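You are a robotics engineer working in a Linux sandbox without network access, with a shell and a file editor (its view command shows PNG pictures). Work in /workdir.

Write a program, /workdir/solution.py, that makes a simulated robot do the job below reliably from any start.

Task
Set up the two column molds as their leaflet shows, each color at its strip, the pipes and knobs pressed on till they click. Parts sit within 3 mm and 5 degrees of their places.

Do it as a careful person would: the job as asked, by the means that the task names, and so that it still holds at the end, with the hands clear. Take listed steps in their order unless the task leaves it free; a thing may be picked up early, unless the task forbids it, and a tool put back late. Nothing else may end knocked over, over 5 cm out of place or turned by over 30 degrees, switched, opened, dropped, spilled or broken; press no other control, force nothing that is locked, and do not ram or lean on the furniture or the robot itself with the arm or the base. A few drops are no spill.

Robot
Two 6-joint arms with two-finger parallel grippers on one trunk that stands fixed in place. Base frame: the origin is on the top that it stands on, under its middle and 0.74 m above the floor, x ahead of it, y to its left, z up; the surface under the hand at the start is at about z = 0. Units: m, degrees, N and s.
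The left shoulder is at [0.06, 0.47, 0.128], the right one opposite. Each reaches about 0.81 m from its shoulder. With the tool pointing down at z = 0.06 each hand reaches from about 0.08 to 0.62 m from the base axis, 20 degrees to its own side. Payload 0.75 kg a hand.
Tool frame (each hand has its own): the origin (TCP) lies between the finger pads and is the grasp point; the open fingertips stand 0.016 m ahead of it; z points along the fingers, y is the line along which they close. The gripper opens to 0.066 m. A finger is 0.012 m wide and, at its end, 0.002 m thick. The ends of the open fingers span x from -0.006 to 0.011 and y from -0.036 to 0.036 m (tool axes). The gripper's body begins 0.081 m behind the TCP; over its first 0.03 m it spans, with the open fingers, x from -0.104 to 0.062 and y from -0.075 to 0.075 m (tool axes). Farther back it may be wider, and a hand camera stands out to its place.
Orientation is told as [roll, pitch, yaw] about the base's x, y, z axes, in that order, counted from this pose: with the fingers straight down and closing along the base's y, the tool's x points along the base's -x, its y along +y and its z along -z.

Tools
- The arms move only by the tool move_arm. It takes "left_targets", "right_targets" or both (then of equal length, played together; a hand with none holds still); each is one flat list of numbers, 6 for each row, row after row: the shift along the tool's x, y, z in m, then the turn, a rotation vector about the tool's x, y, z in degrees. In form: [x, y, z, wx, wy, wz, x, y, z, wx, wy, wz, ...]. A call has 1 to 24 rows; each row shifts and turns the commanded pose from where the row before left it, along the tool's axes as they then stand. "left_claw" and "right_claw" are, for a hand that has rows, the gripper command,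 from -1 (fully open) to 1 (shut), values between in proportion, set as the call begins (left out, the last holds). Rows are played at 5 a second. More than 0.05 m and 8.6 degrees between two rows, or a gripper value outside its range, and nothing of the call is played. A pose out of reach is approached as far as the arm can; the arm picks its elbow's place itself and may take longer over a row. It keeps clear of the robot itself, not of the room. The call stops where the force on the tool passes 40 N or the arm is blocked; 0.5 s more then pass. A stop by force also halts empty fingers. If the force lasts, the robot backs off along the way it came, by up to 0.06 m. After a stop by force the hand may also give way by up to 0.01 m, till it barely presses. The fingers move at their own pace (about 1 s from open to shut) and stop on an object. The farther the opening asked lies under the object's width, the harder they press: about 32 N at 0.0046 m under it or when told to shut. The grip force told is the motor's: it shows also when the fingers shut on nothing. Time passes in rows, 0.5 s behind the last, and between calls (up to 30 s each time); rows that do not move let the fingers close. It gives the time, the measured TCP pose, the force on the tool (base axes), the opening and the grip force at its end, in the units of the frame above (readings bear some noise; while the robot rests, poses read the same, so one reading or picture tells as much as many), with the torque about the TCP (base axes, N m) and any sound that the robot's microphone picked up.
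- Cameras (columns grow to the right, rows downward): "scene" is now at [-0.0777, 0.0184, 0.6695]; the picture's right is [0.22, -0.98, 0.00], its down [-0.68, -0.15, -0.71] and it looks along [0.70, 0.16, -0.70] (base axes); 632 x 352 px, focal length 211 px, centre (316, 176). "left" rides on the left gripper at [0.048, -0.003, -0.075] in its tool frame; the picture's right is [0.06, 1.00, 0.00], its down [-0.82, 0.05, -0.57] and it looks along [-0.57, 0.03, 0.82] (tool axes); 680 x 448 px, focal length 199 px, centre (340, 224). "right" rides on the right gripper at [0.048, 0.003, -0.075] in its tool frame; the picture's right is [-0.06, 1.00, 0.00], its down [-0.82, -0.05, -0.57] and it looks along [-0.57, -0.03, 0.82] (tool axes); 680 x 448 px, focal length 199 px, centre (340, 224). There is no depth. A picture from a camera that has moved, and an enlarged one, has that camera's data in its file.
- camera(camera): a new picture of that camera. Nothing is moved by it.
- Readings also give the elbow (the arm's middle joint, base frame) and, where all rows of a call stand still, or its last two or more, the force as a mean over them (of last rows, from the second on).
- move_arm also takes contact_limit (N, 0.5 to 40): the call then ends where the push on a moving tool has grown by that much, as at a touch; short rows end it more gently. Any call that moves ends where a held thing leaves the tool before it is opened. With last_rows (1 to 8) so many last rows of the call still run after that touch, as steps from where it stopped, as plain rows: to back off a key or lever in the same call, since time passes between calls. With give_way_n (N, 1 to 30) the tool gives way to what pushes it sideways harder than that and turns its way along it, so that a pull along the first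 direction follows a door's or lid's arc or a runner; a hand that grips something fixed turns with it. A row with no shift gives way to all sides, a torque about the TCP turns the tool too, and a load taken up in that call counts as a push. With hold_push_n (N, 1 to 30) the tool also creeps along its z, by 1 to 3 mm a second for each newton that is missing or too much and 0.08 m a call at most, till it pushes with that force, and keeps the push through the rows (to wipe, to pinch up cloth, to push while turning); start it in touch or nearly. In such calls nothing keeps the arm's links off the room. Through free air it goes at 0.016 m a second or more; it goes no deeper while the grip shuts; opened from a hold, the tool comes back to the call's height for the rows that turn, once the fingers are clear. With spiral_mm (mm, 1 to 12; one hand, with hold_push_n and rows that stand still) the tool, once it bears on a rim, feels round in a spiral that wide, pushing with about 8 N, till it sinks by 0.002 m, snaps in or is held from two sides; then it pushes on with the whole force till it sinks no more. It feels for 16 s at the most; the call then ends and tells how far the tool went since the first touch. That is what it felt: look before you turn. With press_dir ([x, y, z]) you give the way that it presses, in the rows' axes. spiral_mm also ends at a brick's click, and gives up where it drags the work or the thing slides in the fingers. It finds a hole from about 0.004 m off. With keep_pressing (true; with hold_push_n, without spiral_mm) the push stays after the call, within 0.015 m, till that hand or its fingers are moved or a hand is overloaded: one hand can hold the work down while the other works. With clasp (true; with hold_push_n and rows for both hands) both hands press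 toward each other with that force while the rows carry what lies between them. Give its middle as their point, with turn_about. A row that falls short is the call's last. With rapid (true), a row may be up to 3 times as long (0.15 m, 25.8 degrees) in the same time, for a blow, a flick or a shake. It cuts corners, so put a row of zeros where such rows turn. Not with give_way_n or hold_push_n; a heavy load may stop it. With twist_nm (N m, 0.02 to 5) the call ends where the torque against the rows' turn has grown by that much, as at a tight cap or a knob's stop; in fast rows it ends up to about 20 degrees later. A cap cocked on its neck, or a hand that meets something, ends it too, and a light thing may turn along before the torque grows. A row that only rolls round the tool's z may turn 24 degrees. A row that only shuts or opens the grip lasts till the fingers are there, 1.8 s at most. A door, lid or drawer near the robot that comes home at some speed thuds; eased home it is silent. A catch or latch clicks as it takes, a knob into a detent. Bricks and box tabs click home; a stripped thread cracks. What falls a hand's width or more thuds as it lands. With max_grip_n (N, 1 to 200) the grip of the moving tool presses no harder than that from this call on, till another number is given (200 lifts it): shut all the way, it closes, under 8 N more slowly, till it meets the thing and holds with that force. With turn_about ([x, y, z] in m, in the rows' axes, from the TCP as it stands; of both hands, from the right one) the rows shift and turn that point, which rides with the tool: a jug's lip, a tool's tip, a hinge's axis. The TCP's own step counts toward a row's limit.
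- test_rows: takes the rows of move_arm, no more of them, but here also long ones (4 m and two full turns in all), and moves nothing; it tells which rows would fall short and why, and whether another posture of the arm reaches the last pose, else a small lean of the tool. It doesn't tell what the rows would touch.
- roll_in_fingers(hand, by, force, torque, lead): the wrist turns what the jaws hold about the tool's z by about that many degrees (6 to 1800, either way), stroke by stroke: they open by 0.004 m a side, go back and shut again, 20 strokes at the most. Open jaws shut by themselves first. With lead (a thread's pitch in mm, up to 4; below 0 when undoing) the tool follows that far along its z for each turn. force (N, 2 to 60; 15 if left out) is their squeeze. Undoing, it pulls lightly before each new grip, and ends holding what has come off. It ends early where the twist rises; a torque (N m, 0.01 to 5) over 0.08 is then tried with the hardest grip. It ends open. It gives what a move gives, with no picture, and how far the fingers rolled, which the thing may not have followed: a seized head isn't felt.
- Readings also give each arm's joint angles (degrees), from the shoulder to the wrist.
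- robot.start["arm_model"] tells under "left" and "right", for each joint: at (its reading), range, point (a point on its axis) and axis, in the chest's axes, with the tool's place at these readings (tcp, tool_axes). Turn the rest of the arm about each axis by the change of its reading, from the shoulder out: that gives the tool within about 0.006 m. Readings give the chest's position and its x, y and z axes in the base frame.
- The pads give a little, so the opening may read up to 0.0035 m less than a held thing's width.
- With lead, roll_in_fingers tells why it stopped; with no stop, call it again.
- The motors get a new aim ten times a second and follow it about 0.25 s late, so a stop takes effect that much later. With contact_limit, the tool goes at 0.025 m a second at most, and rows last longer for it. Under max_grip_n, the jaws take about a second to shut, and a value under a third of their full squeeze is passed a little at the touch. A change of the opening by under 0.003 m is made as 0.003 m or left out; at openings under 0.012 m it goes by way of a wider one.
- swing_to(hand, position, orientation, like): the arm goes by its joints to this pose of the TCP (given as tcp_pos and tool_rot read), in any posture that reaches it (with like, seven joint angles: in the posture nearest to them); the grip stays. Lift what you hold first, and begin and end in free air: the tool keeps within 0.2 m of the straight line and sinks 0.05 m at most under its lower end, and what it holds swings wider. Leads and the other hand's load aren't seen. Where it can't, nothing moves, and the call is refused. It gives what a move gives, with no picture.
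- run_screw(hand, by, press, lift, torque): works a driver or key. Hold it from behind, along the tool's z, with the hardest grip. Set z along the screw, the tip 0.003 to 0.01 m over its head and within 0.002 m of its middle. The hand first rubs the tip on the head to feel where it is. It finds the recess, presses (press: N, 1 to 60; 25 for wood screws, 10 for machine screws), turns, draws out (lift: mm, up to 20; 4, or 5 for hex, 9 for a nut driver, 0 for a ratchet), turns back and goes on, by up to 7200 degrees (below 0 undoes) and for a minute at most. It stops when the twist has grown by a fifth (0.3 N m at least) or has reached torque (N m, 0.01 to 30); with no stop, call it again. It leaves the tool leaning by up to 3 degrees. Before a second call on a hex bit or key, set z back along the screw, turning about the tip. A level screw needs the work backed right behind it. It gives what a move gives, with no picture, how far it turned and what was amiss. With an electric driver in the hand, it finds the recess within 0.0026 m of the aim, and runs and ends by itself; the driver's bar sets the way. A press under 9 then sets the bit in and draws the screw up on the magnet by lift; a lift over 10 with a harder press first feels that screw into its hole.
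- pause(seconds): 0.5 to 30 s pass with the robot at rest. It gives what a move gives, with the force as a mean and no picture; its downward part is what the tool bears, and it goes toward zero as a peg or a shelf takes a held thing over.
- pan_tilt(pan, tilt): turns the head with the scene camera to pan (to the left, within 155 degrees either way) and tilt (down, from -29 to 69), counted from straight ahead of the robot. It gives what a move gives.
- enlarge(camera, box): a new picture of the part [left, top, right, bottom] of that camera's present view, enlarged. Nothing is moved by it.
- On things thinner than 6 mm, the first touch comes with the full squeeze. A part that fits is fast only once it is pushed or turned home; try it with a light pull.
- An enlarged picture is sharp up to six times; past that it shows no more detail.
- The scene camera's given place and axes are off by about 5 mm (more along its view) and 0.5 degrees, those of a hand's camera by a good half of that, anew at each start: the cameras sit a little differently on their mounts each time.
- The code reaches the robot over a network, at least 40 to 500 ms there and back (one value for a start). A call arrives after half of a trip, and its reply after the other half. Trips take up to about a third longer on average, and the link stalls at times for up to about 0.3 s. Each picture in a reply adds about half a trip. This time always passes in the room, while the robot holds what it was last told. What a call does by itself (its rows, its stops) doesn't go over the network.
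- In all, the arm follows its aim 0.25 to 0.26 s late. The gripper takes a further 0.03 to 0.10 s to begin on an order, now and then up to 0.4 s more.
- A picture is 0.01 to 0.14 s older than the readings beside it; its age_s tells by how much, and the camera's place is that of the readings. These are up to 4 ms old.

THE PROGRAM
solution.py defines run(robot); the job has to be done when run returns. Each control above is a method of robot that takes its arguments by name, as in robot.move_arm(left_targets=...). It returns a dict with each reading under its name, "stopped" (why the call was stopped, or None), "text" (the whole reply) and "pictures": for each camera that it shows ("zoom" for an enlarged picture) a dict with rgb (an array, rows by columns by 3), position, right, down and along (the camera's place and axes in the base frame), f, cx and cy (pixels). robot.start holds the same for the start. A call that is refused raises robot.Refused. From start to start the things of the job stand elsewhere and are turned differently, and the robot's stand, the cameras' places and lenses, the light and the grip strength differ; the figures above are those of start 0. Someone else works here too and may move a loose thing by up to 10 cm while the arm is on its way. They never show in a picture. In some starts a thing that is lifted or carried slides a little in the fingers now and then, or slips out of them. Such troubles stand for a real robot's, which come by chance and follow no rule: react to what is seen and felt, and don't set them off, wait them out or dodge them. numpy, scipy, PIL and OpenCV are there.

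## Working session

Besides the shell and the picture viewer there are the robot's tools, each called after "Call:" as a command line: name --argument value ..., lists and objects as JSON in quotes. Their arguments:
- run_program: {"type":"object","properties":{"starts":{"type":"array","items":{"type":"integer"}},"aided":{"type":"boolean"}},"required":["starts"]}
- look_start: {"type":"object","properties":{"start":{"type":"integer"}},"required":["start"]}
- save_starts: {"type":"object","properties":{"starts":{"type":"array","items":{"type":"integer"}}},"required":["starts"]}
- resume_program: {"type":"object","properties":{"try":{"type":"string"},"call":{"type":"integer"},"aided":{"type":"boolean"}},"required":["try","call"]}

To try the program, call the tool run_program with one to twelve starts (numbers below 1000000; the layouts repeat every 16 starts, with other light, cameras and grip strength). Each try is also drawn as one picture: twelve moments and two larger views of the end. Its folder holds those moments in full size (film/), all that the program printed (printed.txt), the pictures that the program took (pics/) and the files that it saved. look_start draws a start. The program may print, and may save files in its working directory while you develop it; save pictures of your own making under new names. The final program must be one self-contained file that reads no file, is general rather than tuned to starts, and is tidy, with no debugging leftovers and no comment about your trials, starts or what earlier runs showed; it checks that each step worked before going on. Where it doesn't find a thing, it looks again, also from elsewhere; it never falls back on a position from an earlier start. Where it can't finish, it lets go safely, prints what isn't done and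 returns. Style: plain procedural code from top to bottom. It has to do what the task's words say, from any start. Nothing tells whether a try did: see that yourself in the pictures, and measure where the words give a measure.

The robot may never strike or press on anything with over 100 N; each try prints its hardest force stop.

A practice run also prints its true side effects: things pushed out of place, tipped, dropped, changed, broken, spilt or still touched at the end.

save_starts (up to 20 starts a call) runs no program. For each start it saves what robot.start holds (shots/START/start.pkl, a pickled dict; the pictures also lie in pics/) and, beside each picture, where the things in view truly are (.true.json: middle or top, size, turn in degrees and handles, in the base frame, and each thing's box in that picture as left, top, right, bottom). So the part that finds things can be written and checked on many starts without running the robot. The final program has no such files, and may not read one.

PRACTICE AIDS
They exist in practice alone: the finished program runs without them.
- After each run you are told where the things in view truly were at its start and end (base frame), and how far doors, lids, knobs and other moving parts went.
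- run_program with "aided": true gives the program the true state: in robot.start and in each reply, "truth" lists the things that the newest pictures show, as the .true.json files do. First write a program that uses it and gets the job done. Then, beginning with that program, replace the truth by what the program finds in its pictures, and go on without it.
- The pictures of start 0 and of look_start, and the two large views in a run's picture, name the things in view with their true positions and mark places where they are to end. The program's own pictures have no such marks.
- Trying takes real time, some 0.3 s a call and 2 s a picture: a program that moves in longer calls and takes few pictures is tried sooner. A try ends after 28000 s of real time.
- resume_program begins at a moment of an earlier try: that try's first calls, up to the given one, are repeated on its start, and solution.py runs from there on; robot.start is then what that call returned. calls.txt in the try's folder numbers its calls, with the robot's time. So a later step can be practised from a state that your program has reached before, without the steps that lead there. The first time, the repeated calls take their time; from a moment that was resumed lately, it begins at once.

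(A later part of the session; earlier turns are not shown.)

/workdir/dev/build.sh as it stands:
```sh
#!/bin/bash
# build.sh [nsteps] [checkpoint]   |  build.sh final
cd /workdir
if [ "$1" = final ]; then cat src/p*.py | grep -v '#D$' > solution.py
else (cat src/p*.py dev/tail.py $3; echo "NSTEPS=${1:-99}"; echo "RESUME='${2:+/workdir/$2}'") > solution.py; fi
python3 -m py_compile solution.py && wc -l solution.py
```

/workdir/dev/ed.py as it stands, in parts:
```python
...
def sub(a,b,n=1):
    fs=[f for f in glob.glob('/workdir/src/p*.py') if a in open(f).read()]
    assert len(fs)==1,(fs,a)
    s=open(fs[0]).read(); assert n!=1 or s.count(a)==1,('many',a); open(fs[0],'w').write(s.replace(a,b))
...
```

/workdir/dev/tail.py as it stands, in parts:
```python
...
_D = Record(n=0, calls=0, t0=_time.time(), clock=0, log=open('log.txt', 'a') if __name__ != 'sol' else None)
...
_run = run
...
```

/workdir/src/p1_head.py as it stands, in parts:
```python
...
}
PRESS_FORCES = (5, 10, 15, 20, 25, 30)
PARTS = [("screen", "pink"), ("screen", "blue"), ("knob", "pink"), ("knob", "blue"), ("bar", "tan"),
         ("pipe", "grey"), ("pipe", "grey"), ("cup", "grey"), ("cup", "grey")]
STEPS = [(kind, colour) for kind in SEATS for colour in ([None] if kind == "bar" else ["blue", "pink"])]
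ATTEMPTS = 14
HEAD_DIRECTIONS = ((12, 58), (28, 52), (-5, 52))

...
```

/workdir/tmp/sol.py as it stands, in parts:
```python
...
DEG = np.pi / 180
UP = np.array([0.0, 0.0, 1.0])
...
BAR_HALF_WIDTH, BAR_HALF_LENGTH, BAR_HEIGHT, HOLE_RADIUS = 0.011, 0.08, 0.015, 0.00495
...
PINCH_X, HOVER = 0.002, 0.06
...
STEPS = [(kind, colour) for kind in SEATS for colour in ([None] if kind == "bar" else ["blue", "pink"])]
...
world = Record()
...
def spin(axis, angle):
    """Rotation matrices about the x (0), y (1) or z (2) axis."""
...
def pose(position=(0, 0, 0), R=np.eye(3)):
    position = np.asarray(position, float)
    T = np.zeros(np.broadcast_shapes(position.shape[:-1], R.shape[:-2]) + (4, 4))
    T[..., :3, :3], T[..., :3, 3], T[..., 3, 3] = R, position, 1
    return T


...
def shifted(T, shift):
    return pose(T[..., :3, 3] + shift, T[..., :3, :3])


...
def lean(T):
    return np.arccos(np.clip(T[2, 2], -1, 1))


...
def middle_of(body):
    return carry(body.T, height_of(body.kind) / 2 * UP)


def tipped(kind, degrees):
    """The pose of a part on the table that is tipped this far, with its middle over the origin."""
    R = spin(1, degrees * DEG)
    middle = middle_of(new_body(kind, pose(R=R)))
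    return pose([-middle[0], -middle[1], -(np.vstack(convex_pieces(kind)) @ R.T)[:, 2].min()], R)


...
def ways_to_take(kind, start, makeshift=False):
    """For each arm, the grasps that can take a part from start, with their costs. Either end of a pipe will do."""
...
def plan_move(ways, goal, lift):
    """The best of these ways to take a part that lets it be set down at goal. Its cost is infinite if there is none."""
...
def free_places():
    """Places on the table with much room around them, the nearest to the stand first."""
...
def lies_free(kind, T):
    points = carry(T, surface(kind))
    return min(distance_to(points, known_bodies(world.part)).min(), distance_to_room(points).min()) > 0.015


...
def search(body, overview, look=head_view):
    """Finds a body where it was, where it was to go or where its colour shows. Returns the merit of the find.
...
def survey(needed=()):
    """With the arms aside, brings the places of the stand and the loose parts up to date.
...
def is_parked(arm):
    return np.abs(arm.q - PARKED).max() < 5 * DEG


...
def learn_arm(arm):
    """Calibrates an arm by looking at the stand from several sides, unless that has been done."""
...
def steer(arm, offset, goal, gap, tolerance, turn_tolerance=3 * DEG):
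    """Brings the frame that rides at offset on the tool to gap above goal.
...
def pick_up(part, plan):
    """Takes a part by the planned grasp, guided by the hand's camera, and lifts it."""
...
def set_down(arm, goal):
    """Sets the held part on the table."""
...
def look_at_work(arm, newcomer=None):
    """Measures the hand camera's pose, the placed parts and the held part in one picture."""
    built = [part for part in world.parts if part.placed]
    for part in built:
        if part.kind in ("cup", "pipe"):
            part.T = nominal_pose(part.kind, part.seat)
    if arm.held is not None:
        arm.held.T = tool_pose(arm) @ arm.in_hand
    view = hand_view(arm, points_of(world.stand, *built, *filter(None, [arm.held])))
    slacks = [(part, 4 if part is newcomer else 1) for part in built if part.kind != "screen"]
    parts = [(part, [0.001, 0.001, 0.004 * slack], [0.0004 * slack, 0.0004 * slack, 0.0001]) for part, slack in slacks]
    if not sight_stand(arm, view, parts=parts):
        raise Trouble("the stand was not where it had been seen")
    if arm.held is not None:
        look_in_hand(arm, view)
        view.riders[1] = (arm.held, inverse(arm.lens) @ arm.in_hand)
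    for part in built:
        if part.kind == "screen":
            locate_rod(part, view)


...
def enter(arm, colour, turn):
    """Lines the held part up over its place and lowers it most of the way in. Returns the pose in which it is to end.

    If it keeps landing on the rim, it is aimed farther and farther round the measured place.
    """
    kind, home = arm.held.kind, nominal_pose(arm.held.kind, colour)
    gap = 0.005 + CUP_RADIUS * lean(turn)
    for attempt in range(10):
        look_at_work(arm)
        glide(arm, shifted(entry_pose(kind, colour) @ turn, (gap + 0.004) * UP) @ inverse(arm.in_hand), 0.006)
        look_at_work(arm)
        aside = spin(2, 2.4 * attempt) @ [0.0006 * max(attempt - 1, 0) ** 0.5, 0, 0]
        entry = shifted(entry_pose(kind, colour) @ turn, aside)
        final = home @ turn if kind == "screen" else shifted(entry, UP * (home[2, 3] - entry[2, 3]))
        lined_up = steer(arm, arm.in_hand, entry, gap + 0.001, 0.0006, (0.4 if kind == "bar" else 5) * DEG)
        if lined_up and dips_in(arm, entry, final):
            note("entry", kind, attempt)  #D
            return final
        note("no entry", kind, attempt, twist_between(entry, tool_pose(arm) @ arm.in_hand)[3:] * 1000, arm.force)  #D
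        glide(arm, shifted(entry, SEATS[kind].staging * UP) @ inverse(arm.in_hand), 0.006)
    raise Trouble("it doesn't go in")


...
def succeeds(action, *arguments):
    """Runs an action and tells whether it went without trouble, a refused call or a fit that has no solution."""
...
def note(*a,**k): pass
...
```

```bash
cd /workdir; head -60 runs/043_start143/log.txt | cut -c1-170; grep -E "^5[2-3][0-9] " runs/040_start143/log.txt | cut -c1-160 | tail -30
```

```text
1000 ==== STEP (bar None) clock 0 real 202
1001 swing left [7.1 -19.7 98.7 -2.4 85.5 2.3] [-0.12 -0.14 -0.89 -0.02 -0.04 -0.01] [0.00 -0.72 -0.42 -0.02 -0.05 0.00] None
1002   travel 1 [-0.076 0.013 0.170] [2.4 0.0 -1.0]
1007 follow [0.000 0.000 -0.000 0.000 0.000 -0.000] 0.93
1008 in place? cup 0.87 132 [-0.120 0.468 0.065]
1009 in place? cup 0.86 139 [0.370 0.124 0.089]
1010 search bar tan [0.372 -0.199 0.007] 0.001 0.032 0.198 -0.045
1011 search bar tan [0.372 -0.199 0.007] 0.002 0.033 0.206 -0.044
1016 follow [-0.000 0.000 0.000 0.001 -0.001 -0.000] 0.94
1017 in place? cup 0.90 135 [0.558 -0.227 0.076]
1018 in place? cup 0.90 136 [1.0 -0.4 0.1]
1019 search bar tan [0.343 0.589 0.008] 0.001 0.027 0.336 -2.87
1020 search bar tan [0.389 0.590 0.008] 0.000 0.131 0.401 -4.76
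1021 search bar tan [0.427 0.590 0.007] 0.001 0.000 0.291 -3.14
1022 search bar tan [0.343 0.589 0.008] 0.002 0.050 0.387 -2.66
1023 search bar tan [0.389 0.590 0.008] 0.001 0.200 0.472 -3.66
1024 search bar tan [0.427 0.589 0.007] 0.000 0.009 0.330 -2.75
1029 follow [-0.000 0.000 0.001 -0.001 -0.000 -0.000] 0.93
1030 in place? cup 0.90 134 [-0.9 0.4 -0.0]
1031 in place? cup 0.86 137 [-0.279 0.184 0.038]
1032 search bar tan [0.386 0.589 0.008] 0.002 0.090 0.325 -6.58
1033 search bar tan [0.409 0.588 0.008] 0.001 0.030 0.310 -3.63
1034 search bar tan [0.370 -0.199 0.007] 0.001 0.024 0.123 -0.050
1035 search bar tan [0.386 0.589 0.008] 0.001 0.106 0.345 -6.41
1036 search bar tan [0.410 0.588 0.007] 0.002 0.002 0.276 -3.76
1037 search bar tan [0.372 -0.199 0.007] 0.001 0.024 0.162 -0.052
1038   travel 1 [0.103 0.011 -0.036] [0.1 0.9 -0.8]
1040 search bar tan [0.371 -0.249 0.007] 0.009 0.100 0.597 -0.059
1040 search bar tan [0.376 -0.222 0.008] 0.008 0.101 0.511 -0.032
1041 search bar tan [0.308 -0.240 0.007] 0.003 0.045 0.431 -0.003
1042   travel 1 [-0.110 -0.002 -0.137] [-0.116 -0.428 -0.314]
1043   travel 1 [-0.065 0.229 -0.096] [-0.9 -0.0 -1.6]
1045 search bar tan [0.373 -0.265 0.007] 0.024 0.217 0.74 -0.061
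1045 search bar tan [0.370 -0.296 0.008] 0.001 -0.047 0.640 -0.062
1045 search bar tan [0.376 -0.239 0.008] 0.005 0.133 0.684 -0.083
1046   travel 1 [0.075 -0.149 0.058] [0.572 0.177 0.409]
1047 swing right [-0.1 -16.3 85.1 0.0 89.7 -0.0] [0.03 -0.76 -0.45 -0.04 -0.19 -0.04] [0.00 -0.75 -0.41 0.00 -0.06 0.00] None
1048   travel 1 [0.135 -0.146 0.183] [-0.0 1.2 1.6]
1049 sight [3.1 -1.2 -0.9] [-8.6 10.3 -6.7] ((stand 138 0.80) (cup 44 0.84) (cup 55 0.655))
1050 sight [0.1 -1.0 0.0] [-4.1 -0.5 -1.3] ((stand 413 0.88) (cup 130 0.87) (cup 168 0.649))
1050 calibrated right 1 [1.0 0.5 0.6 -1.1 -4.9 1.5 -0.0 -0.0 0.0] [-11.5 -2.4 -2.5] [0.031 -0.101 0.018] [0.082 0.020 0.045] 0.532
1051   travel 1 [-0.162 0.131 -0.077] [0.8 -0.2 -1.8]
1052 sight [1.9 0.4 0.6] [-1.5 -4.2 5.8] ((stand 131 0.82) (cup 44 0.80) (cup 60 0.93))
1053 sight [0.68 -0.39 -0.22] [-2.2 -3.2 -1.2] ((stand 391 0.79) (cup 133 0.85) (cup 183 0.89))
1054   travel 1 [-0.168 0.011 0.168] [-0.6 -0.8 -2.2]
1055 sight [-0.5 0.1 -2.1] [7.9 -4.2 0.2] ((stand 132 0.91) (cup 40 0.78) (cup 50 0.72))
1056 sight [-0.30 0.80 0.03] [2.7 0.0 3.9] ((stand 492 0.99) (cup 153 0.75) (cup 194 0.97))
1056 calibrated right 2 [0.4 -0.1 -0.4 0.2 -2.4 1.6 -0.3 -0.4 0.0] [-6.1 -0.2 -4.0] [0.035 -0.290 -0.208] [0.3 1.4 0.2] 1.33
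1058   travel 1 [-0.154 0.073 -0.039] [0.6 -0.7 -1.2]
1059 sight [0.40 0.64 -0.16] [1.5 -2.7 0.8] ((stand 109 0.94) (cup 40 0.85) (cup 55 0.95))
1060 sight [0.023 -0.162 0.008] [-0.68 -0.06 -0.20] ((stand 293 0.99) (cup 109 0.89) (cup 152 0.89))
1060 calibrated right 3 [-0.2 0.2 -0.3 1.0 -2.6 0.6 -0.1 -0.5 -0.0] [-9.5 0.8 -2.3] [0.229 -0.172 -0.220] [0.3 1.4 0.2] 1.29
1062   travel 1 [0.100 0.222 -0.073] [0.535 0.386 -0.286]
1063 sight [-0.155 -0.162 -0.063] [-0.4 -1.5 1.2] ((stand 430 0.97) (cup 173 0.96) (cup 181 0.93))
1063 dropped [6.9 0.8 1.9 1.2]
1063 calibrated right 3 [0.1 0.1 -0.3 0.8 -2.4 0.8 0.0 -0.2 0.0] [-6.6 -1.4 -1.9] [0.006 -0.000 -0.031] [0.061 0.264 0.086] 0.427
1064   travel 2 [-0.031 0.547 -0.059] [-0.5 0.1 -2.5]
1065 sight [0.242 -0.053 -0.023] [-1.1 -0.0 -0.0] ((stand 354 0.98) (cup 98 0.91) (cup 191 0.94))
1065 calibrated right 4 [0.0 0.0 -0.3 0.8 -2.4 0.7 0.1 -0.2 0.0] [-7.6 -0.8 -2.5] [-0.045 -0.028 -0.059] [0.330 0.436 0.180] 0.426
1066   travel 1 [-0.228 0.009 0.117] [1.0 0.1 -2.7]
520 in place? cup 0.90 139 [0.540 0.040 0.098]
521 search bar tan [0.361 0.412 0.007] 0.004 0.78 0.78 71.55
521 search bar tan [0.358 0.410 0.011] 90.00 0.302 0.432 -24.88
521 search bar tan [0.360 0.412 0.011] 90.00 0.407 0.582 1.58
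521 search bar tan [0.364 0.415 0.007] 180.00 0.82 0.82 103.93
522 search bar tan [0.340 0.416 0.007] 0.001 0.570 0.691 31.95
522 search bar tan [0.343 0.412 0.011] 90.00 0.276 0.394 -31.81
522 search bar tan [0.344 0.415 0.011] 90.01 0.324 0.463 -16.27
522 search bar tan [0.340 0.419 0.007] 180.00 0.491 0.624 23.09
523 search bar tan [0.386 0.407 0.007] 0.003 0.482 0.680 15.05
523 TROUBLE it can't be reached
526 follow [0.000 0.000 0.000 0.000 0.000 0.000] 0.96
527 in place? cup 0.92 132 [-0.004 0.445 0.075]
528 in place? cup 0.89 139 [0.557 0.058 0.104]
529 search bar tan [0.361 0.412 0.007] 0.007 0.79 0.79 54.49
529 search bar tan [0.357 0.409 0.011] 90.00 0.376 0.537 -31.51
529 search bar tan [0.363 0.412 0.011] 90.01 0.400 0.571 -21.24
529 search bar tan [0.364 0.415 0.007] 180.00 0.685 0.84 46.28
529 plan bar None left -7.50 1.16 True
531   travel 1 [-0.310 -0.227 -0.332] [1.4 -2.8 1.5]
532 look bar [-0.014 -0.057 -0.219] [2.7 1.1 -2.8] 0.84 203
532 look bar [36.0 176.2 -0.0] [2.5 1.1 14.7] 0.88 337
532 TROUBLE it lies the other way round
533   glide [-0.005 -0.238 -0.256] [-0.1 -1.2 1.0]
534   travel 1 [-0.325 -0.086 0.415] [0.2 0.9 -1.0]
537 follow [0.000 0.000 -0.000 0.000 0.000 0.000] 0.94
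538 in place? cup 0.93 132 [-0.018 0.443 0.069]
539 in place? cup 0.89 139 [0.557 0.060 0.102]
539 TROUBLE it can't be reached
539 END clock 881.30 real 769
```

View /workdir/runs/043_start143/film.png

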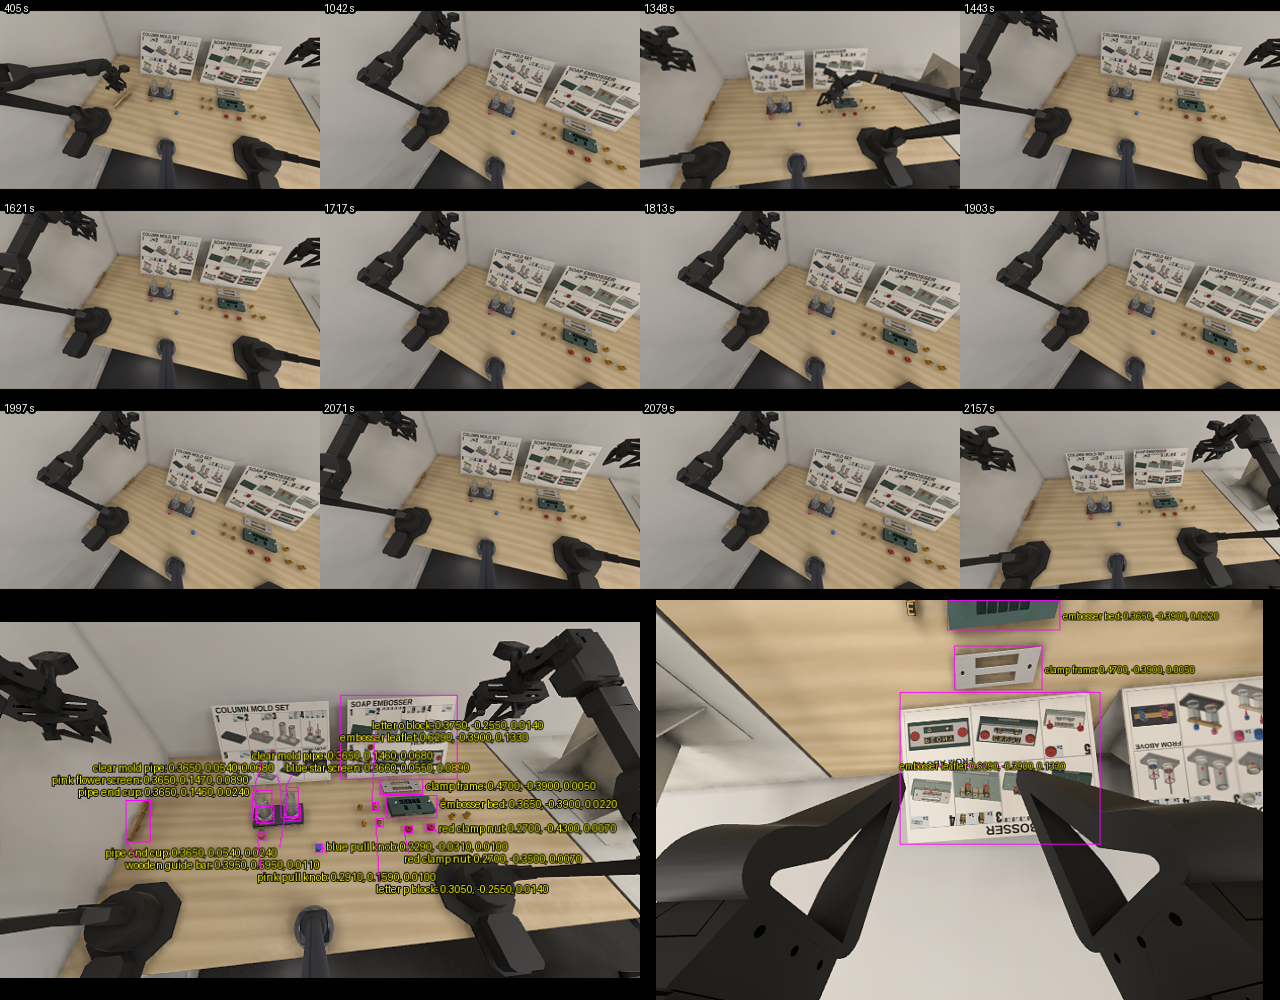

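```bash
cd /workdir; grep -n -i -E "stop" runs/043_start143/log.txt | head; grep -n -i -E "stop" runs/043_start143/calls.txt | cut -c1-250 | head; echo; grep -i stop runs/040_start143/calls.txt | cut -c1-200 | head; sed -n '1,3p;534,538p' runs/043_start143/calls.txt | cut -c1-200; grep -E "TROUBLE|STEP" runs/040_start143/log.txt | cut -c1-100 | tail -22
```

```text
1 1.8 s move_arm
2 4.1 s move_arm
3 5.6 s pan_tilt
534 881.5 s move_arm
535 882.6 s swing_to
536 884.2 s move_arm
537 885.6 s pan_tilt
538 886.0 s camera
63 ==== STEP (cup pink) clock 108.70 real 120
81 ==== STEP (in cuppink) clock 137.10 real 142
94 ==== STEP (pipe blue) clock 152.90 real 156
113 ==== STEP (in pipeblue) clock 181.10 real 178
131 ==== STEP (pipe pink) clock 206.00 real 205
155 ==== STEP (in pipepink) clock 245.30 real 233
176 ==== STEP (screen blue) clock 272.10 real 261
196 ==== STEP (in screenblue) clock 303.70 real 283
212 ==== STEP (screen pink) clock 327.70 real 302
231 ==== STEP (in screenpink) clock 354.70 real 321
250 ==== STEP (bar None) clock 380.90 real 346
267 TROUBLE it slipped out of the fingers
364 TROUBLE it slipped out of the fingers
379 TROUBLE it lies the other way round
399 TROUBLE it can't be set down as it is held
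435 TROUBLE it can't be set down as it is held
469 TROUBLE it can't be set down as it is held
505 TROUBLE it can't be set down as it is held
513 TROUBLE it slipped out of the fingers
523 TROUBLE it can't be reached
532 TROUBLE it lies the other way round
539 TROUBLE it can't be reached
```

```bash
cd /workdir; cat > dev/x21.py <<'EOF'


def experiment(robot):
    global begin, STEPS
    bar = [p for p in world.parts if p.kind == 'bar'][0]
    def mess(leaning):
        survey([bar]); world.part = bar; world.setbacks = 0
        ways = ways_to_take('bar', bar.T, makeshift=True); plans = []
        places = free_places(); places = [places[i] for i in world.random.permutation(min(len(places), 60))[:8]]
        for place in places:
            for turn in world.random.uniform(0, 6.3, 6):
                spot = pose(place, spin(2, turn))
                if lies_free('bar', spot): plans.append(plan_move(ways, spot @ leaning, HOVER))
        good = [p for p in plans if p.cost < min(p.cost for p in plans) + 5]
        plan = good[world.random.integers(len(good))]; note('MESS', plan.cost, plan.goal[:3, 3], lean(plan.goal) / DEG)
        learn_arm(plan.arm); pick_up(bar, plan); set_down(plan.arm, plan.goal); bar.fell = True; bar.T = None
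    def mend():
        for k in range(6):
            survey([bar]); note('NOW', middle_of(bar), lean(bar.T) / DEG)
            if lean(bar.T) < 10 * DEG: return
            world.setbacks = k
            if not succeeds(advance, 'bar', None):
                for arm in world.arms.values():
                    if not is_parked(arm): succeeds(back_off, arm)
    over = pose([0, -BAR_HALF_LENGTH, 0], spin(0, 108 * DEG)) @ pose([0, BAR_HALF_LENGTH, -BAR_HEIGHT])
    half = shifted(tipped('bar', 53), 0.005 * UP)
    for chain_ in ([over], [half], [half, tipped('bar', 90)], [over]):
        for leaning in chain_: succeeds(mess, leaning)
        succeeds(mend)
    begin = lambda r: None; STEPS = STEPS[:7]
    _run(robot)
    note('END clock', _D.clock)
EOF
grep "STEP (bar" runs/040_start1{28,29,30,31}/log.txt; grep -c TROUBLE runs/040_start1{28,29,30,31}/log.txt;  dev/build.sh 99 runs/040_start128/cp_bar_None.pkl dev/x21.py
```

```text
runs/040_start128/log.txt:252 ==== STEP (bar None) clock 366.70 real 349
runs/040_start129/log.txt:327 ==== STEP (bar None) clock 427.20 real 408
runs/040_start130/log.txt:266 ==== STEP (bar None) clock 329.40 real 333
runs/040_start131/log.txt:289 ==== STEP (bar None) clock 393.00 real 359
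runs/040_start128/log.txt:0
runs/040_start129/log.txt:2
runs/040_start130/log.txt:0
runs/040_start131/log.txt:1
2124 solution.py
```

Call:
resume_program --try "040_start128" --call 252

```text
start 128: the program ran to its end; ended at 367 s after 0 calls; force stops 0; side effects: none; picture: runs/044_start128/film.png
truly, at the start (base frame, m): pipe end cup middle [0.311, 0.25, 0.012], turned 103.0 degrees; pink flower screen middle [0.512, 0.382, 0.071], turned 28.0 degrees; pipe end cup middle [0.229, -0.046, 0.012], turned 151.0 degrees; blue star screen middle [0.243, 0.098, 0.071], turned -139.0 degrees; wooden guide bar middle [0.479, 0.126, 0.008], turned -76.0 degrees; clear mold pipe middle [0.415, 0.265, 0.025], turned -173.0 degrees; pink pull knob middle [0.198, 0.163, 0.01], turned -142.0 degrees; clear mold pipe middle [0.4, -0.091, 0.025], turned -161.0 degrees; blue pull knob middle [0.28, 0.035, 0.01], turned -100.0 degrees; heart block middle [0.375, -0.2, 0.014], turned -93.0 degrees; column mold stand middle [0.365, 0.1, 0.011], turned -90.0 degrees; letter n block middle [0.305, -0.2, 0.014], turned -94.0 degrees; letter o block middle [0.375, -0.255, 0.014], turned -87.0 degrees; letter p block middle [0.305, -0.255, 0.014], turned -85.0 degrees; column mold leaflet middle [0.629, 0.1, 0.133], turned -90.0 degrees; red clamp nut middle [0.27, -0.35, 0.007], turned 0.0 degrees
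truly, at the end (base frame, m): pipe end cup middle [0.366, 0.145, 0.024], turned 91.0 degrees; pink flower screen middle [0.367, 0.145, 0.089], turned 3.0 degrees; pipe end cup middle [0.365, 0.054, 0.024], turned 179.0 degrees; blue star screen middle [0.365, 0.054, 0.089], turned -109.0 degrees; wooden guide bar middle [0.479, 0.126, 0.008], turned -76.0 degrees; clear mold pipe middle [0.366, 0.145, 0.068], turned 28.0 degrees; pink pull knob middle [0.198, 0.163, 0.01], turned -142.0 degrees; clear mold pipe middle [0.365, 0.054, 0.068], turned -60.0 degrees; blue pull knob middle [0.28, 0.035, 0.01], turned -100.0 degrees; column mold stand middle [0.365, 0.1, 0.011], turned -90.0 degrees; column mold leaflet middle [0.629, 0.1, 0.133], turned -90.0 degrees; embosser bed middle [0.365, -0.39, 0.022], turned -90.0 degrees; red clamp nut middle [0.27, -0.43, 0.007], turned 0.0 degrees; clamp frame middle [0.47, -0.39, 0.005], turned -90.0 degrees; embosser leaflet middle [0.629, -0.39, 0.133], turned -90.0 degrees; red clamp nut middle [0.27, -0.35, 0.007], turned 0.0 degrees
EXC AttributeError("'types.SimpleNamespace' object has no attribute 'adrift'")
```

```bash
cd /workdir; sed -i "s/^    bar = \[p for p in world.parts if p.kind == 'bar'\]\[0\]$/&\n    for arm in world.arms.values(): arm.adrift = False/" dev/x21.py; dev/build.sh 99 runs/040_start128/cp_bar_None.pkl dev/x21.py
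```

```text
2125 solution.py
```

Call:
resume_program --try "040_start128" --call 252

```text
start 128: the program ran to its end; ended at 752 s after 285 calls; force stops 0; side effects: none; picture: runs/045_start128/film.png
truly, at the start (base frame, m): pipe end cup middle [0.311, 0.25, 0.012], turned 103.0 degrees; pink flower screen middle [0.512, 0.382, 0.071], turned 28.0 degrees; pipe end cup middle [0.229, -0.046, 0.012], turned 151.0 degrees; blue star screen middle [0.243, 0.098, 0.071], turned -139.0 degrees; wooden guide bar middle [0.479, 0.126, 0.008], turned -76.0 degrees; clear mold pipe middle [0.415, 0.265, 0.025], turned -173.0 degrees; pink pull knob middle [0.198, 0.163, 0.01], turned -142.0 degrees; clear mold pipe middle [0.4, -0.091, 0.025], turned -161.0 degrees; blue pull knob middle [0.28, 0.035, 0.01], turned -100.0 degrees; heart block middle [0.375, -0.2, 0.014], turned -93.0 degrees; column mold stand middle [0.365, 0.1, 0.011], turned -90.0 degrees; letter n block middle [0.305, -0.2, 0.014], turned -94.0 degrees; letter o block middle [0.375, -0.255, 0.014], turned -87.0 degrees; letter p block middle [0.305, -0.255, 0.014], turned -85.0 degrees; column mold leaflet middle [0.629, 0.1, 0.133], turned -90.0 degrees; red clamp nut middle [0.27, -0.35, 0.007], turned 0.0 degrees
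truly, at the end (base frame, m): pipe end cup middle [0.366, 0.146, 0.024], turned 91.0 degrees; pink flower screen middle [0.367, 0.146, 0.089], turned 3.0 degrees; pipe end cup middle [0.365, 0.054, 0.024], turned 179.0 degrees; blue star screen middle [0.366, 0.054, 0.089], turned -109.0 degrees; wooden guide bar middle [0.368, 0.099, 0.121], turned 90.0 degrees; clear mold pipe middle [0.366, 0.146, 0.068], turned 28.0 degrees; pink pull knob middle [0.198, 0.163, 0.01], turned -142.0 degrees; clear mold pipe middle [0.365, 0.054, 0.068], turned -60.0 degrees; blue pull knob middle [0.28, 0.035, 0.01], turned -100.0 degrees; embosser bed middle [0.365, -0.39, 0.022], turned -90.0 degrees; red clamp nut middle [0.27, -0.43, 0.007], turned 0.0 degrees; clamp frame middle [0.47, -0.39, 0.005], turned -90.0 degrees; embosser leaflet middle [0.629, -0.39, 0.133], turned -90.0 degrees; red clamp nut middle [0.27, -0.35, 0.007], turned 0.0 degrees; letter o block middle [0.375, -0.255, 0.014], turned -87.0 degrees; letter p block middle [0.305, -0.255, 0.014], turned -85.0 degrees
Trouble: high <= 0
Both molds are set up.
```

```bash
cd /workdir; r=$(ls -d runs/* | tail -1); echo $r; grep -E "MESS|NOW|TROUBLE|plan|STOPPED|HEARD|MET|in hand|EXC|placed|gripped" $r/log.txt | cut -c1-150
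```

```text
runs/045_start128
258 MESS 7.21 [0.275 0.288 0.081] 108.00
268 gripped 0.021 [-0.15 -0.80 -0.03] [0.6 -0.9 1.6]
270 in hand bar [-0.155 -0.395 0.193] [-1.6 0.2 -0.7] (0.99 0.94) 189 0.021
273 in hand bar [0.277 0.170 -0.137] [0.186 -0.123 0.050] (1.04 0.99) 189 0.021
289 NOW [0.345 0.307 0.008] 179.98
294 plan bar None left 135.00 8.80 False
304 gripped 0.021 [-0.131 0.395 0.061] [1.0 -0.4 1.3]
306 in hand bar [-0.082 0.003 0.405] [-0.237 -0.240 -0.492] (0.84 0.74) 253 0.021
309 in hand bar [0.027 0.185 -0.326] [-0.00 0.35 0.68] (0.89 0.84) 247 0.021
324 NOW [0.277 0.267 0.008] 0.013
329 MESS 10.52 [0.256 -0.092 0.011] 53.00
340 gripped 0.023 [-0.79 0.59 -0.34] [0.2 0.6 1.5]
342 in hand bar [0.259 0.021 0.045] [-0.03 -0.65 0.23] (0.99 0.94) 303 0.023
345 in hand bar [-0.143 -0.081 -0.004] [0.035 -0.007 0.062] (1.01 0.96) 301 0.023
358 NOW [0.251 -0.083 0.010] 55.01
363 plan bar None right 45.00 12.93 False
373 gripped 0.009 [0.029 -0.338 -0.010] [-0.80 0.48 -0.21]
375 in hand bar [-0.9 0.4 -0.3] [0.9 -0.1 -1.2] (1.03 0.96) 276 0.009
378 in hand bar [-1.4 0.9 0.1] [0.02 0.38 0.69] (1.05 0.99) 307 0.009
392 NOW [0.310 -0.088 0.007] 0.008
397 MESS 10.76 [0.378 -0.050 0.011] 53.00
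407 gripped 0.022 [0.164 -0.447 0.042] [0.6 -0.3 1.2]
409 in hand bar [4.5 0.0 -0.0] [0.7 -1.2 1.6] (0.97 0.83) 302 0.022
411 in hand bar [2.4 0.5 0.1] [0.047 -0.561 -0.249] (1.05 1.00) 297 0.022
423 EXC Traceback (most recent call last):
    plan = good[world.random.integers(len(good))]; note('MESS', plan.cost, plan.goal[:3, 3], lean(plan.goal) / DEG)
423 TROUBLE high <= 0
428 NOW [0.375 -0.047 0.008] 0.017
433 MESS 6.64 [0.472 0.162 0.081] 108.00
443 gripped 0.021 [0.403 0.104 -0.062] [1.7 -0.6 1.9]
445 in hand bar [0.217 -0.188 -0.039] [-0.226 0.029 -0.186] (1.05 1.00) 190 0.021
448 in hand bar [0.137 0.079 -0.112] [-0.049 -0.062 0.379] (1.04 0.99) 188 0.021
464 NOW [0.465 0.240 0.007] 179.99
469 plan bar None left -157.50 25.49 False
480 gripped 0.021 [0.174 0.310 0.171] [-0.46 0.66 0.12]
482 in hand bar [0.311 -0.231 0.334] [-0.5 0.3 0.9] (1.05 1.00) 241 0.021
485 in hand bar [0.104 -0.572 -0.031] [-0.1 -0.1 0.9] (1.00 0.95) 241 0.021
499 NOW [0.442 0.270 0.008] 0.004
504 plan bar None left 0.00 0.275 True
514 gripped 0.021 [-0.357 -0.275 0.362] [-1.2 -0.2 1.1]
516 in hand bar [0.263 -0.297 -0.312] [0.81 0.06 -0.41] (1.04 0.99) 237 0.021
518 in hand bar [0.224 0.107 -0.101] [0.300 -0.085 -0.349] (1.04 0.99) 243 0.021
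520 in hand bar [0.100 0.154 -0.005] [0.234 0.015 -0.078] (1.05 1.00) 241 0.021
524 in hand bar [0.061 0.013 -0.012] [0.048 -0.051 -0.152] (1.05 1.00) 239 0.021
531 placed bar None [1.8 -0.1 0.0] 0.004 0.99
```

```bash
cd /workdir; python - <<'EOF'
import glob,re,numpy as np,collections
D=collections.defaultdict(list)
for f in sorted(glob.glob('runs/03[24]_*/log.txt')+glob.glob('runs/040_*/log.txt')):
    for l in open(f):
        m=re.search(r'placed (\w+) \w+ \[(.*?)\]',l)
        if m: D[m[1]].append([float(x) for x in m[2].split()])
np.set_printoptions(precision=2,suppress=True)
for k,v in D.items():
    v=np.array(v);r=np.hypot(v[:,0],v[:,1]);print(k,len(v),'mean',v.mean(0),'sd',v.std(0),'top',np.sort(r)[-6:])
EOF
grep -l -i "truly" -r runs/040_start128 | head; ls runs/040_start128 runs/040_start128/film | head -40; sed -n '/^5[12][0-9] /p;/^53[0-9] /p' runs/045_start128/log.txt | cut -c1-140 | tail -32
```

```text
cup 69 mean [-0.4   0.25  0.08] sd [0.39 0.43 0.03] top [1.04 1.04 1.05 1.11 1.12 1.14]
pipe 68 mean [-0.29  0.29 -0.03] sd [0.56 0.44 0.02] top [1.32 1.4  1.43 1.55 1.64 2.1 ]
screen 66 mean [ 0.43 -0.15  0.  ] sd [0.68 0.64 0.  ] top [1.56 1.66 1.82 1.94 2.46 2.55]
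bar 32 mean [ 0.5  -0.06 -0.  ] sd [0.73 0.61 0.03] top [1.32 1.52 1.53 1.63 1.94 2.06]
knob 64 mean [ 0.14  0.08 -0.01] sd [0.69 0.48 0.01] top [1.22 1.24 1.43 1.49 1.6  2.19]
runs/040_start128/solution.py
runs/040_start128:
calls.txt
cp_bar_None.pkl
cp_cup_blue.pkl
cp_cup_pink.pkl
cp_in_barNone.pkl
cp_in_cupblue.pkl
cp_in_cuppink.pkl
cp_in_knobblue.pkl
cp_in_knobpink.pkl
cp_in_pipeblue.pkl
cp_in_pipepink.pkl
cp_in_screenblue.pkl
cp_in_screenpink.pkl
cp_knob_blue.pkl
cp_knob_pink.pkl
cp_pipe_blue.pkl
cp_pipe_pink.pkl
cp_screen_blue.pkl
cp_screen_pink.pkl
drive.jsonl
film
film.png
log.txt
pics
printed.txt
solution.py
v

runs/040_start128/film:
00_0s.png
01_26s.png
02_52s.png
03_88s.png
04_111s.png
05_160s.png
06_201s.png
07_267s.png
08_318s.png
09_416s.png
511   glide [-0.086 -0.449 0.066] [0.500 -0.289 0.213]
512 look bar [0.073 0.011 0.008] [0.069 -0.077 0.519] 0.96 241 0.74
512   steer [-0.3 -0.9 0.1] [1.5 -0.9] 4.27
513   steer [-0.342 -0.483 -0.364] [-0.1 -1.2] 1.08
514 gripped 0.021 [-0.357 -0.275 0.362] [-1.2 -0.2 1.1]
515   glide [-0.085 -0.245 -0.054] [1.0 0.0 1.3]
516 in hand bar [0.263 -0.297 -0.312] [0.81 0.06 -0.41] (1.04 0.99) 237 0.021
517   travel 2 [-0.400 -0.216 -0.217] [-1.9 -0.5 1.3]
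517 ==== STEP (in barNone) clock 728.50 real 274
518 sight [-0.143 -0.240 -0.047] [-0.7 0.4 2.8] ((stand 102 0.91) (pipe 5 0.400) (pipe 12 0.92) (cup 0 0.00) (cup 0 0.00))
518 in hand bar [0.224 0.107 -0.101] [0.300 -0.085 -0.349] (1.04 0.99) 243 0.021
519   glide [-0.140 -0.078 -0.062] [-1.6 -0.1 -0.1]
520 sight [-0.158 -0.016 0.078] [-0.6 0.8 -2.9] ((stand 105 0.90) (pipe 15 0.73) (pipe 32 0.97) (cup 10 1.00) (cup 12 0.250))
520 in hand bar [0.100 0.154 -0.005] [0.234 0.015 -0.078] (1.05 1.00) 241 0.021
520   steer [-0.74 -0.63 -0.15] [-1.3 -0.6] 6.45
521   steer [-0.64 -0.64 0.14] [-0.84 -0.88] 6.10
522   steer [-0.71 -0.73 0.12] [-0.23 -0.80] 6.39
524 in hand bar [0.061 0.013 -0.012] [0.048 -0.051 -0.152] (1.05 1.00) 239 0.021
524 dip bar [1.0 1.2 -0.2] [0.2 0.5 -4.7] [-2.1 3.0 -0.9]
525   glide [0.132 -0.156 -0.243] [0.243 0.261 -0.336]
526   glide [0.058 0.049 -0.012] [-0.9 -0.5 -1.2]
526 entry bar 0
527 lowered [0.9 0.2 1.0] [-4.2 4.3 -0.2]
530   glide [0.164 0.034 0.054] [-0.9 0.2 -1.1]
531 sight [0.104 0.068 0.017] [0.40 -0.71 -0.15] ((stand 177 0.85) (bar 211 0.99) (pipe 114 0.90) (pipe 61 1.00) (cup 61 0.79) (cup 55 0.309
531 rod pink [0.87 0.32 -0.00] 16 1.00
531 placed bar None [1.8 -0.1 0.0] 0.004 0.99
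532   travel 1 [0.289 0.235 -0.199] [1.6 0.9 -0.6]
535 follow [-0.000 -0.000 0.000 0.000 -0.000 -0.000] 0.98
536 in place? cup 0.89 168 [0.364 -0.198 0.110]
537 in place? cup 0.93 162 [0.81 -0.43 0.12]
537 END clock 750.40
```

```bash
cd /workdir/dev; python - <<'EOF'
from ed import *
sub('''        final = home @ turn if kind == "screen" else shifted(entry, UP * (home[2, 3] - entry[2, 3]))
''','''        final = home @ turn if kind in CENTRED else shifted(entry, UP * (home[2, 3] - entry[2, 3]))
''')
sub('''    if part.kind == "screen":
        steer(arm, arm.in_hand, final, 0.004, 0.0006)
''','''    if part.kind in CENTRED:
        steer(arm, arm.in_hand, final, 0.004, 0.0006)
''')
sub('''PRESS_FORCES = (5, 10, 15, 20, 25, 30)
''','''PRESS_FORCES = (5, 10, 15, 20, 25, 30)

# These have so much play in their places that the hand has to centre them.
CENTRED = ("screen", "bar")

''')
EOF
python lint.py; cd ..; dev/build.sh 99; cp -r src tmp/src_ctx11a; sed -n 75,110p src/p1_head.py
```

```text
unused: ['_copy']
long: [2036, 2049, 2051, 2055]
2096 solution.py
HOLDS = {
    "cup": Record(width=0.056, spare=0.005, height=0.018, depth=0.01, force=12, tilt=0, support=0.7),
    "pipe": Record(width=0.05, spare=0.008, height=0.058, depth=0.007, force=30, tilt=45, support=0.65),
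    "screen": Record(width=0.008, spare=0.011, height=0.124, depth=0.007, force=20, tilt=0, support=0.7),
    "fallen screen": Record(width=0.008, spare=0.007, height=0.071, depth=0.011, force=20, tilt=60, support=0.7),
    "bar": Record(width=0.022, spare=0.008, height=0.0105, depth=0.01, force=20, tilt=0, support=0.75),
    "bar on edge": Record(width=0.01, spare=0.0055, height=0.006, depth=0.009, force=20, tilt=0, support=0.75),
    "overturned bar": Record(width=0.022, spare=0.008, height=0.0055, depth=0.01, force=30, tilt=50, support=0.75),
    "knob": Record(width=0.022, spare=0.008, height=0.012, depth=0.009, force=30, tilt=0, support=0.7),
}
PINCH_X, HOVER = 0.002, 0.06
AWKWARD = 10

# Where each kind ends: the height of its foot, the kind that takes it, how far above that it is first looked at,
# its slant as it enters, and whether it is pressed on till it clicks.
CUP_FOOT = STAND_HEIGHT - RECESS_DEPTH
PIPE_FOOT = CUP_FOOT + CUP_FLOOR
SEATS = {
    "cup": Record(height=CUP_FOOT, onto="stand", staging=0.025, slant=6 * DEG, clicks=False),
    "pipe": Record(height=PIPE_FOOT, onto="cup", staging=0.025, slant=0, clicks=True),
    "screen": Record(height=PIPE_FOOT, onto="pipe", staging=0.02, slant=0, clicks=False),
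    "bar": Record(height=PIPE_FOOT + PIPE_LENGTH - LUG_HEIGHT, onto="screen", staging=0.04, slant=0, clicks=False),
    "knob": Record(height=PIPE_FOOT + ROD_LENGTH - KNOB_BORE_DEPTH, onto="screen", staging=0.06, slant=0, clicks=True),
}
PRESS_FORCES = (5, 10, 15, 20, 25, 30)

# These have so much play in their places that the hand has to centre them.
CENTRED = ("screen", "bar")

PARTS = [("screen", "pink"), ("screen", "blue"), ("knob", "pink"), ("knob", "blue"), ("bar", "tan"),
         ("pipe", "grey"), ("pipe", "grey"), ("cup", "grey"), ("cup", "grey")]
STEPS = [(kind, colour) for kind in SEATS for colour in ([None] if kind == "bar" else ["blue", "pink"])]
ATTEMPTS = 14
HEAD_DIRECTIONS = ((12, 58), (28, 52), (-5, 52))

world = Record()
```

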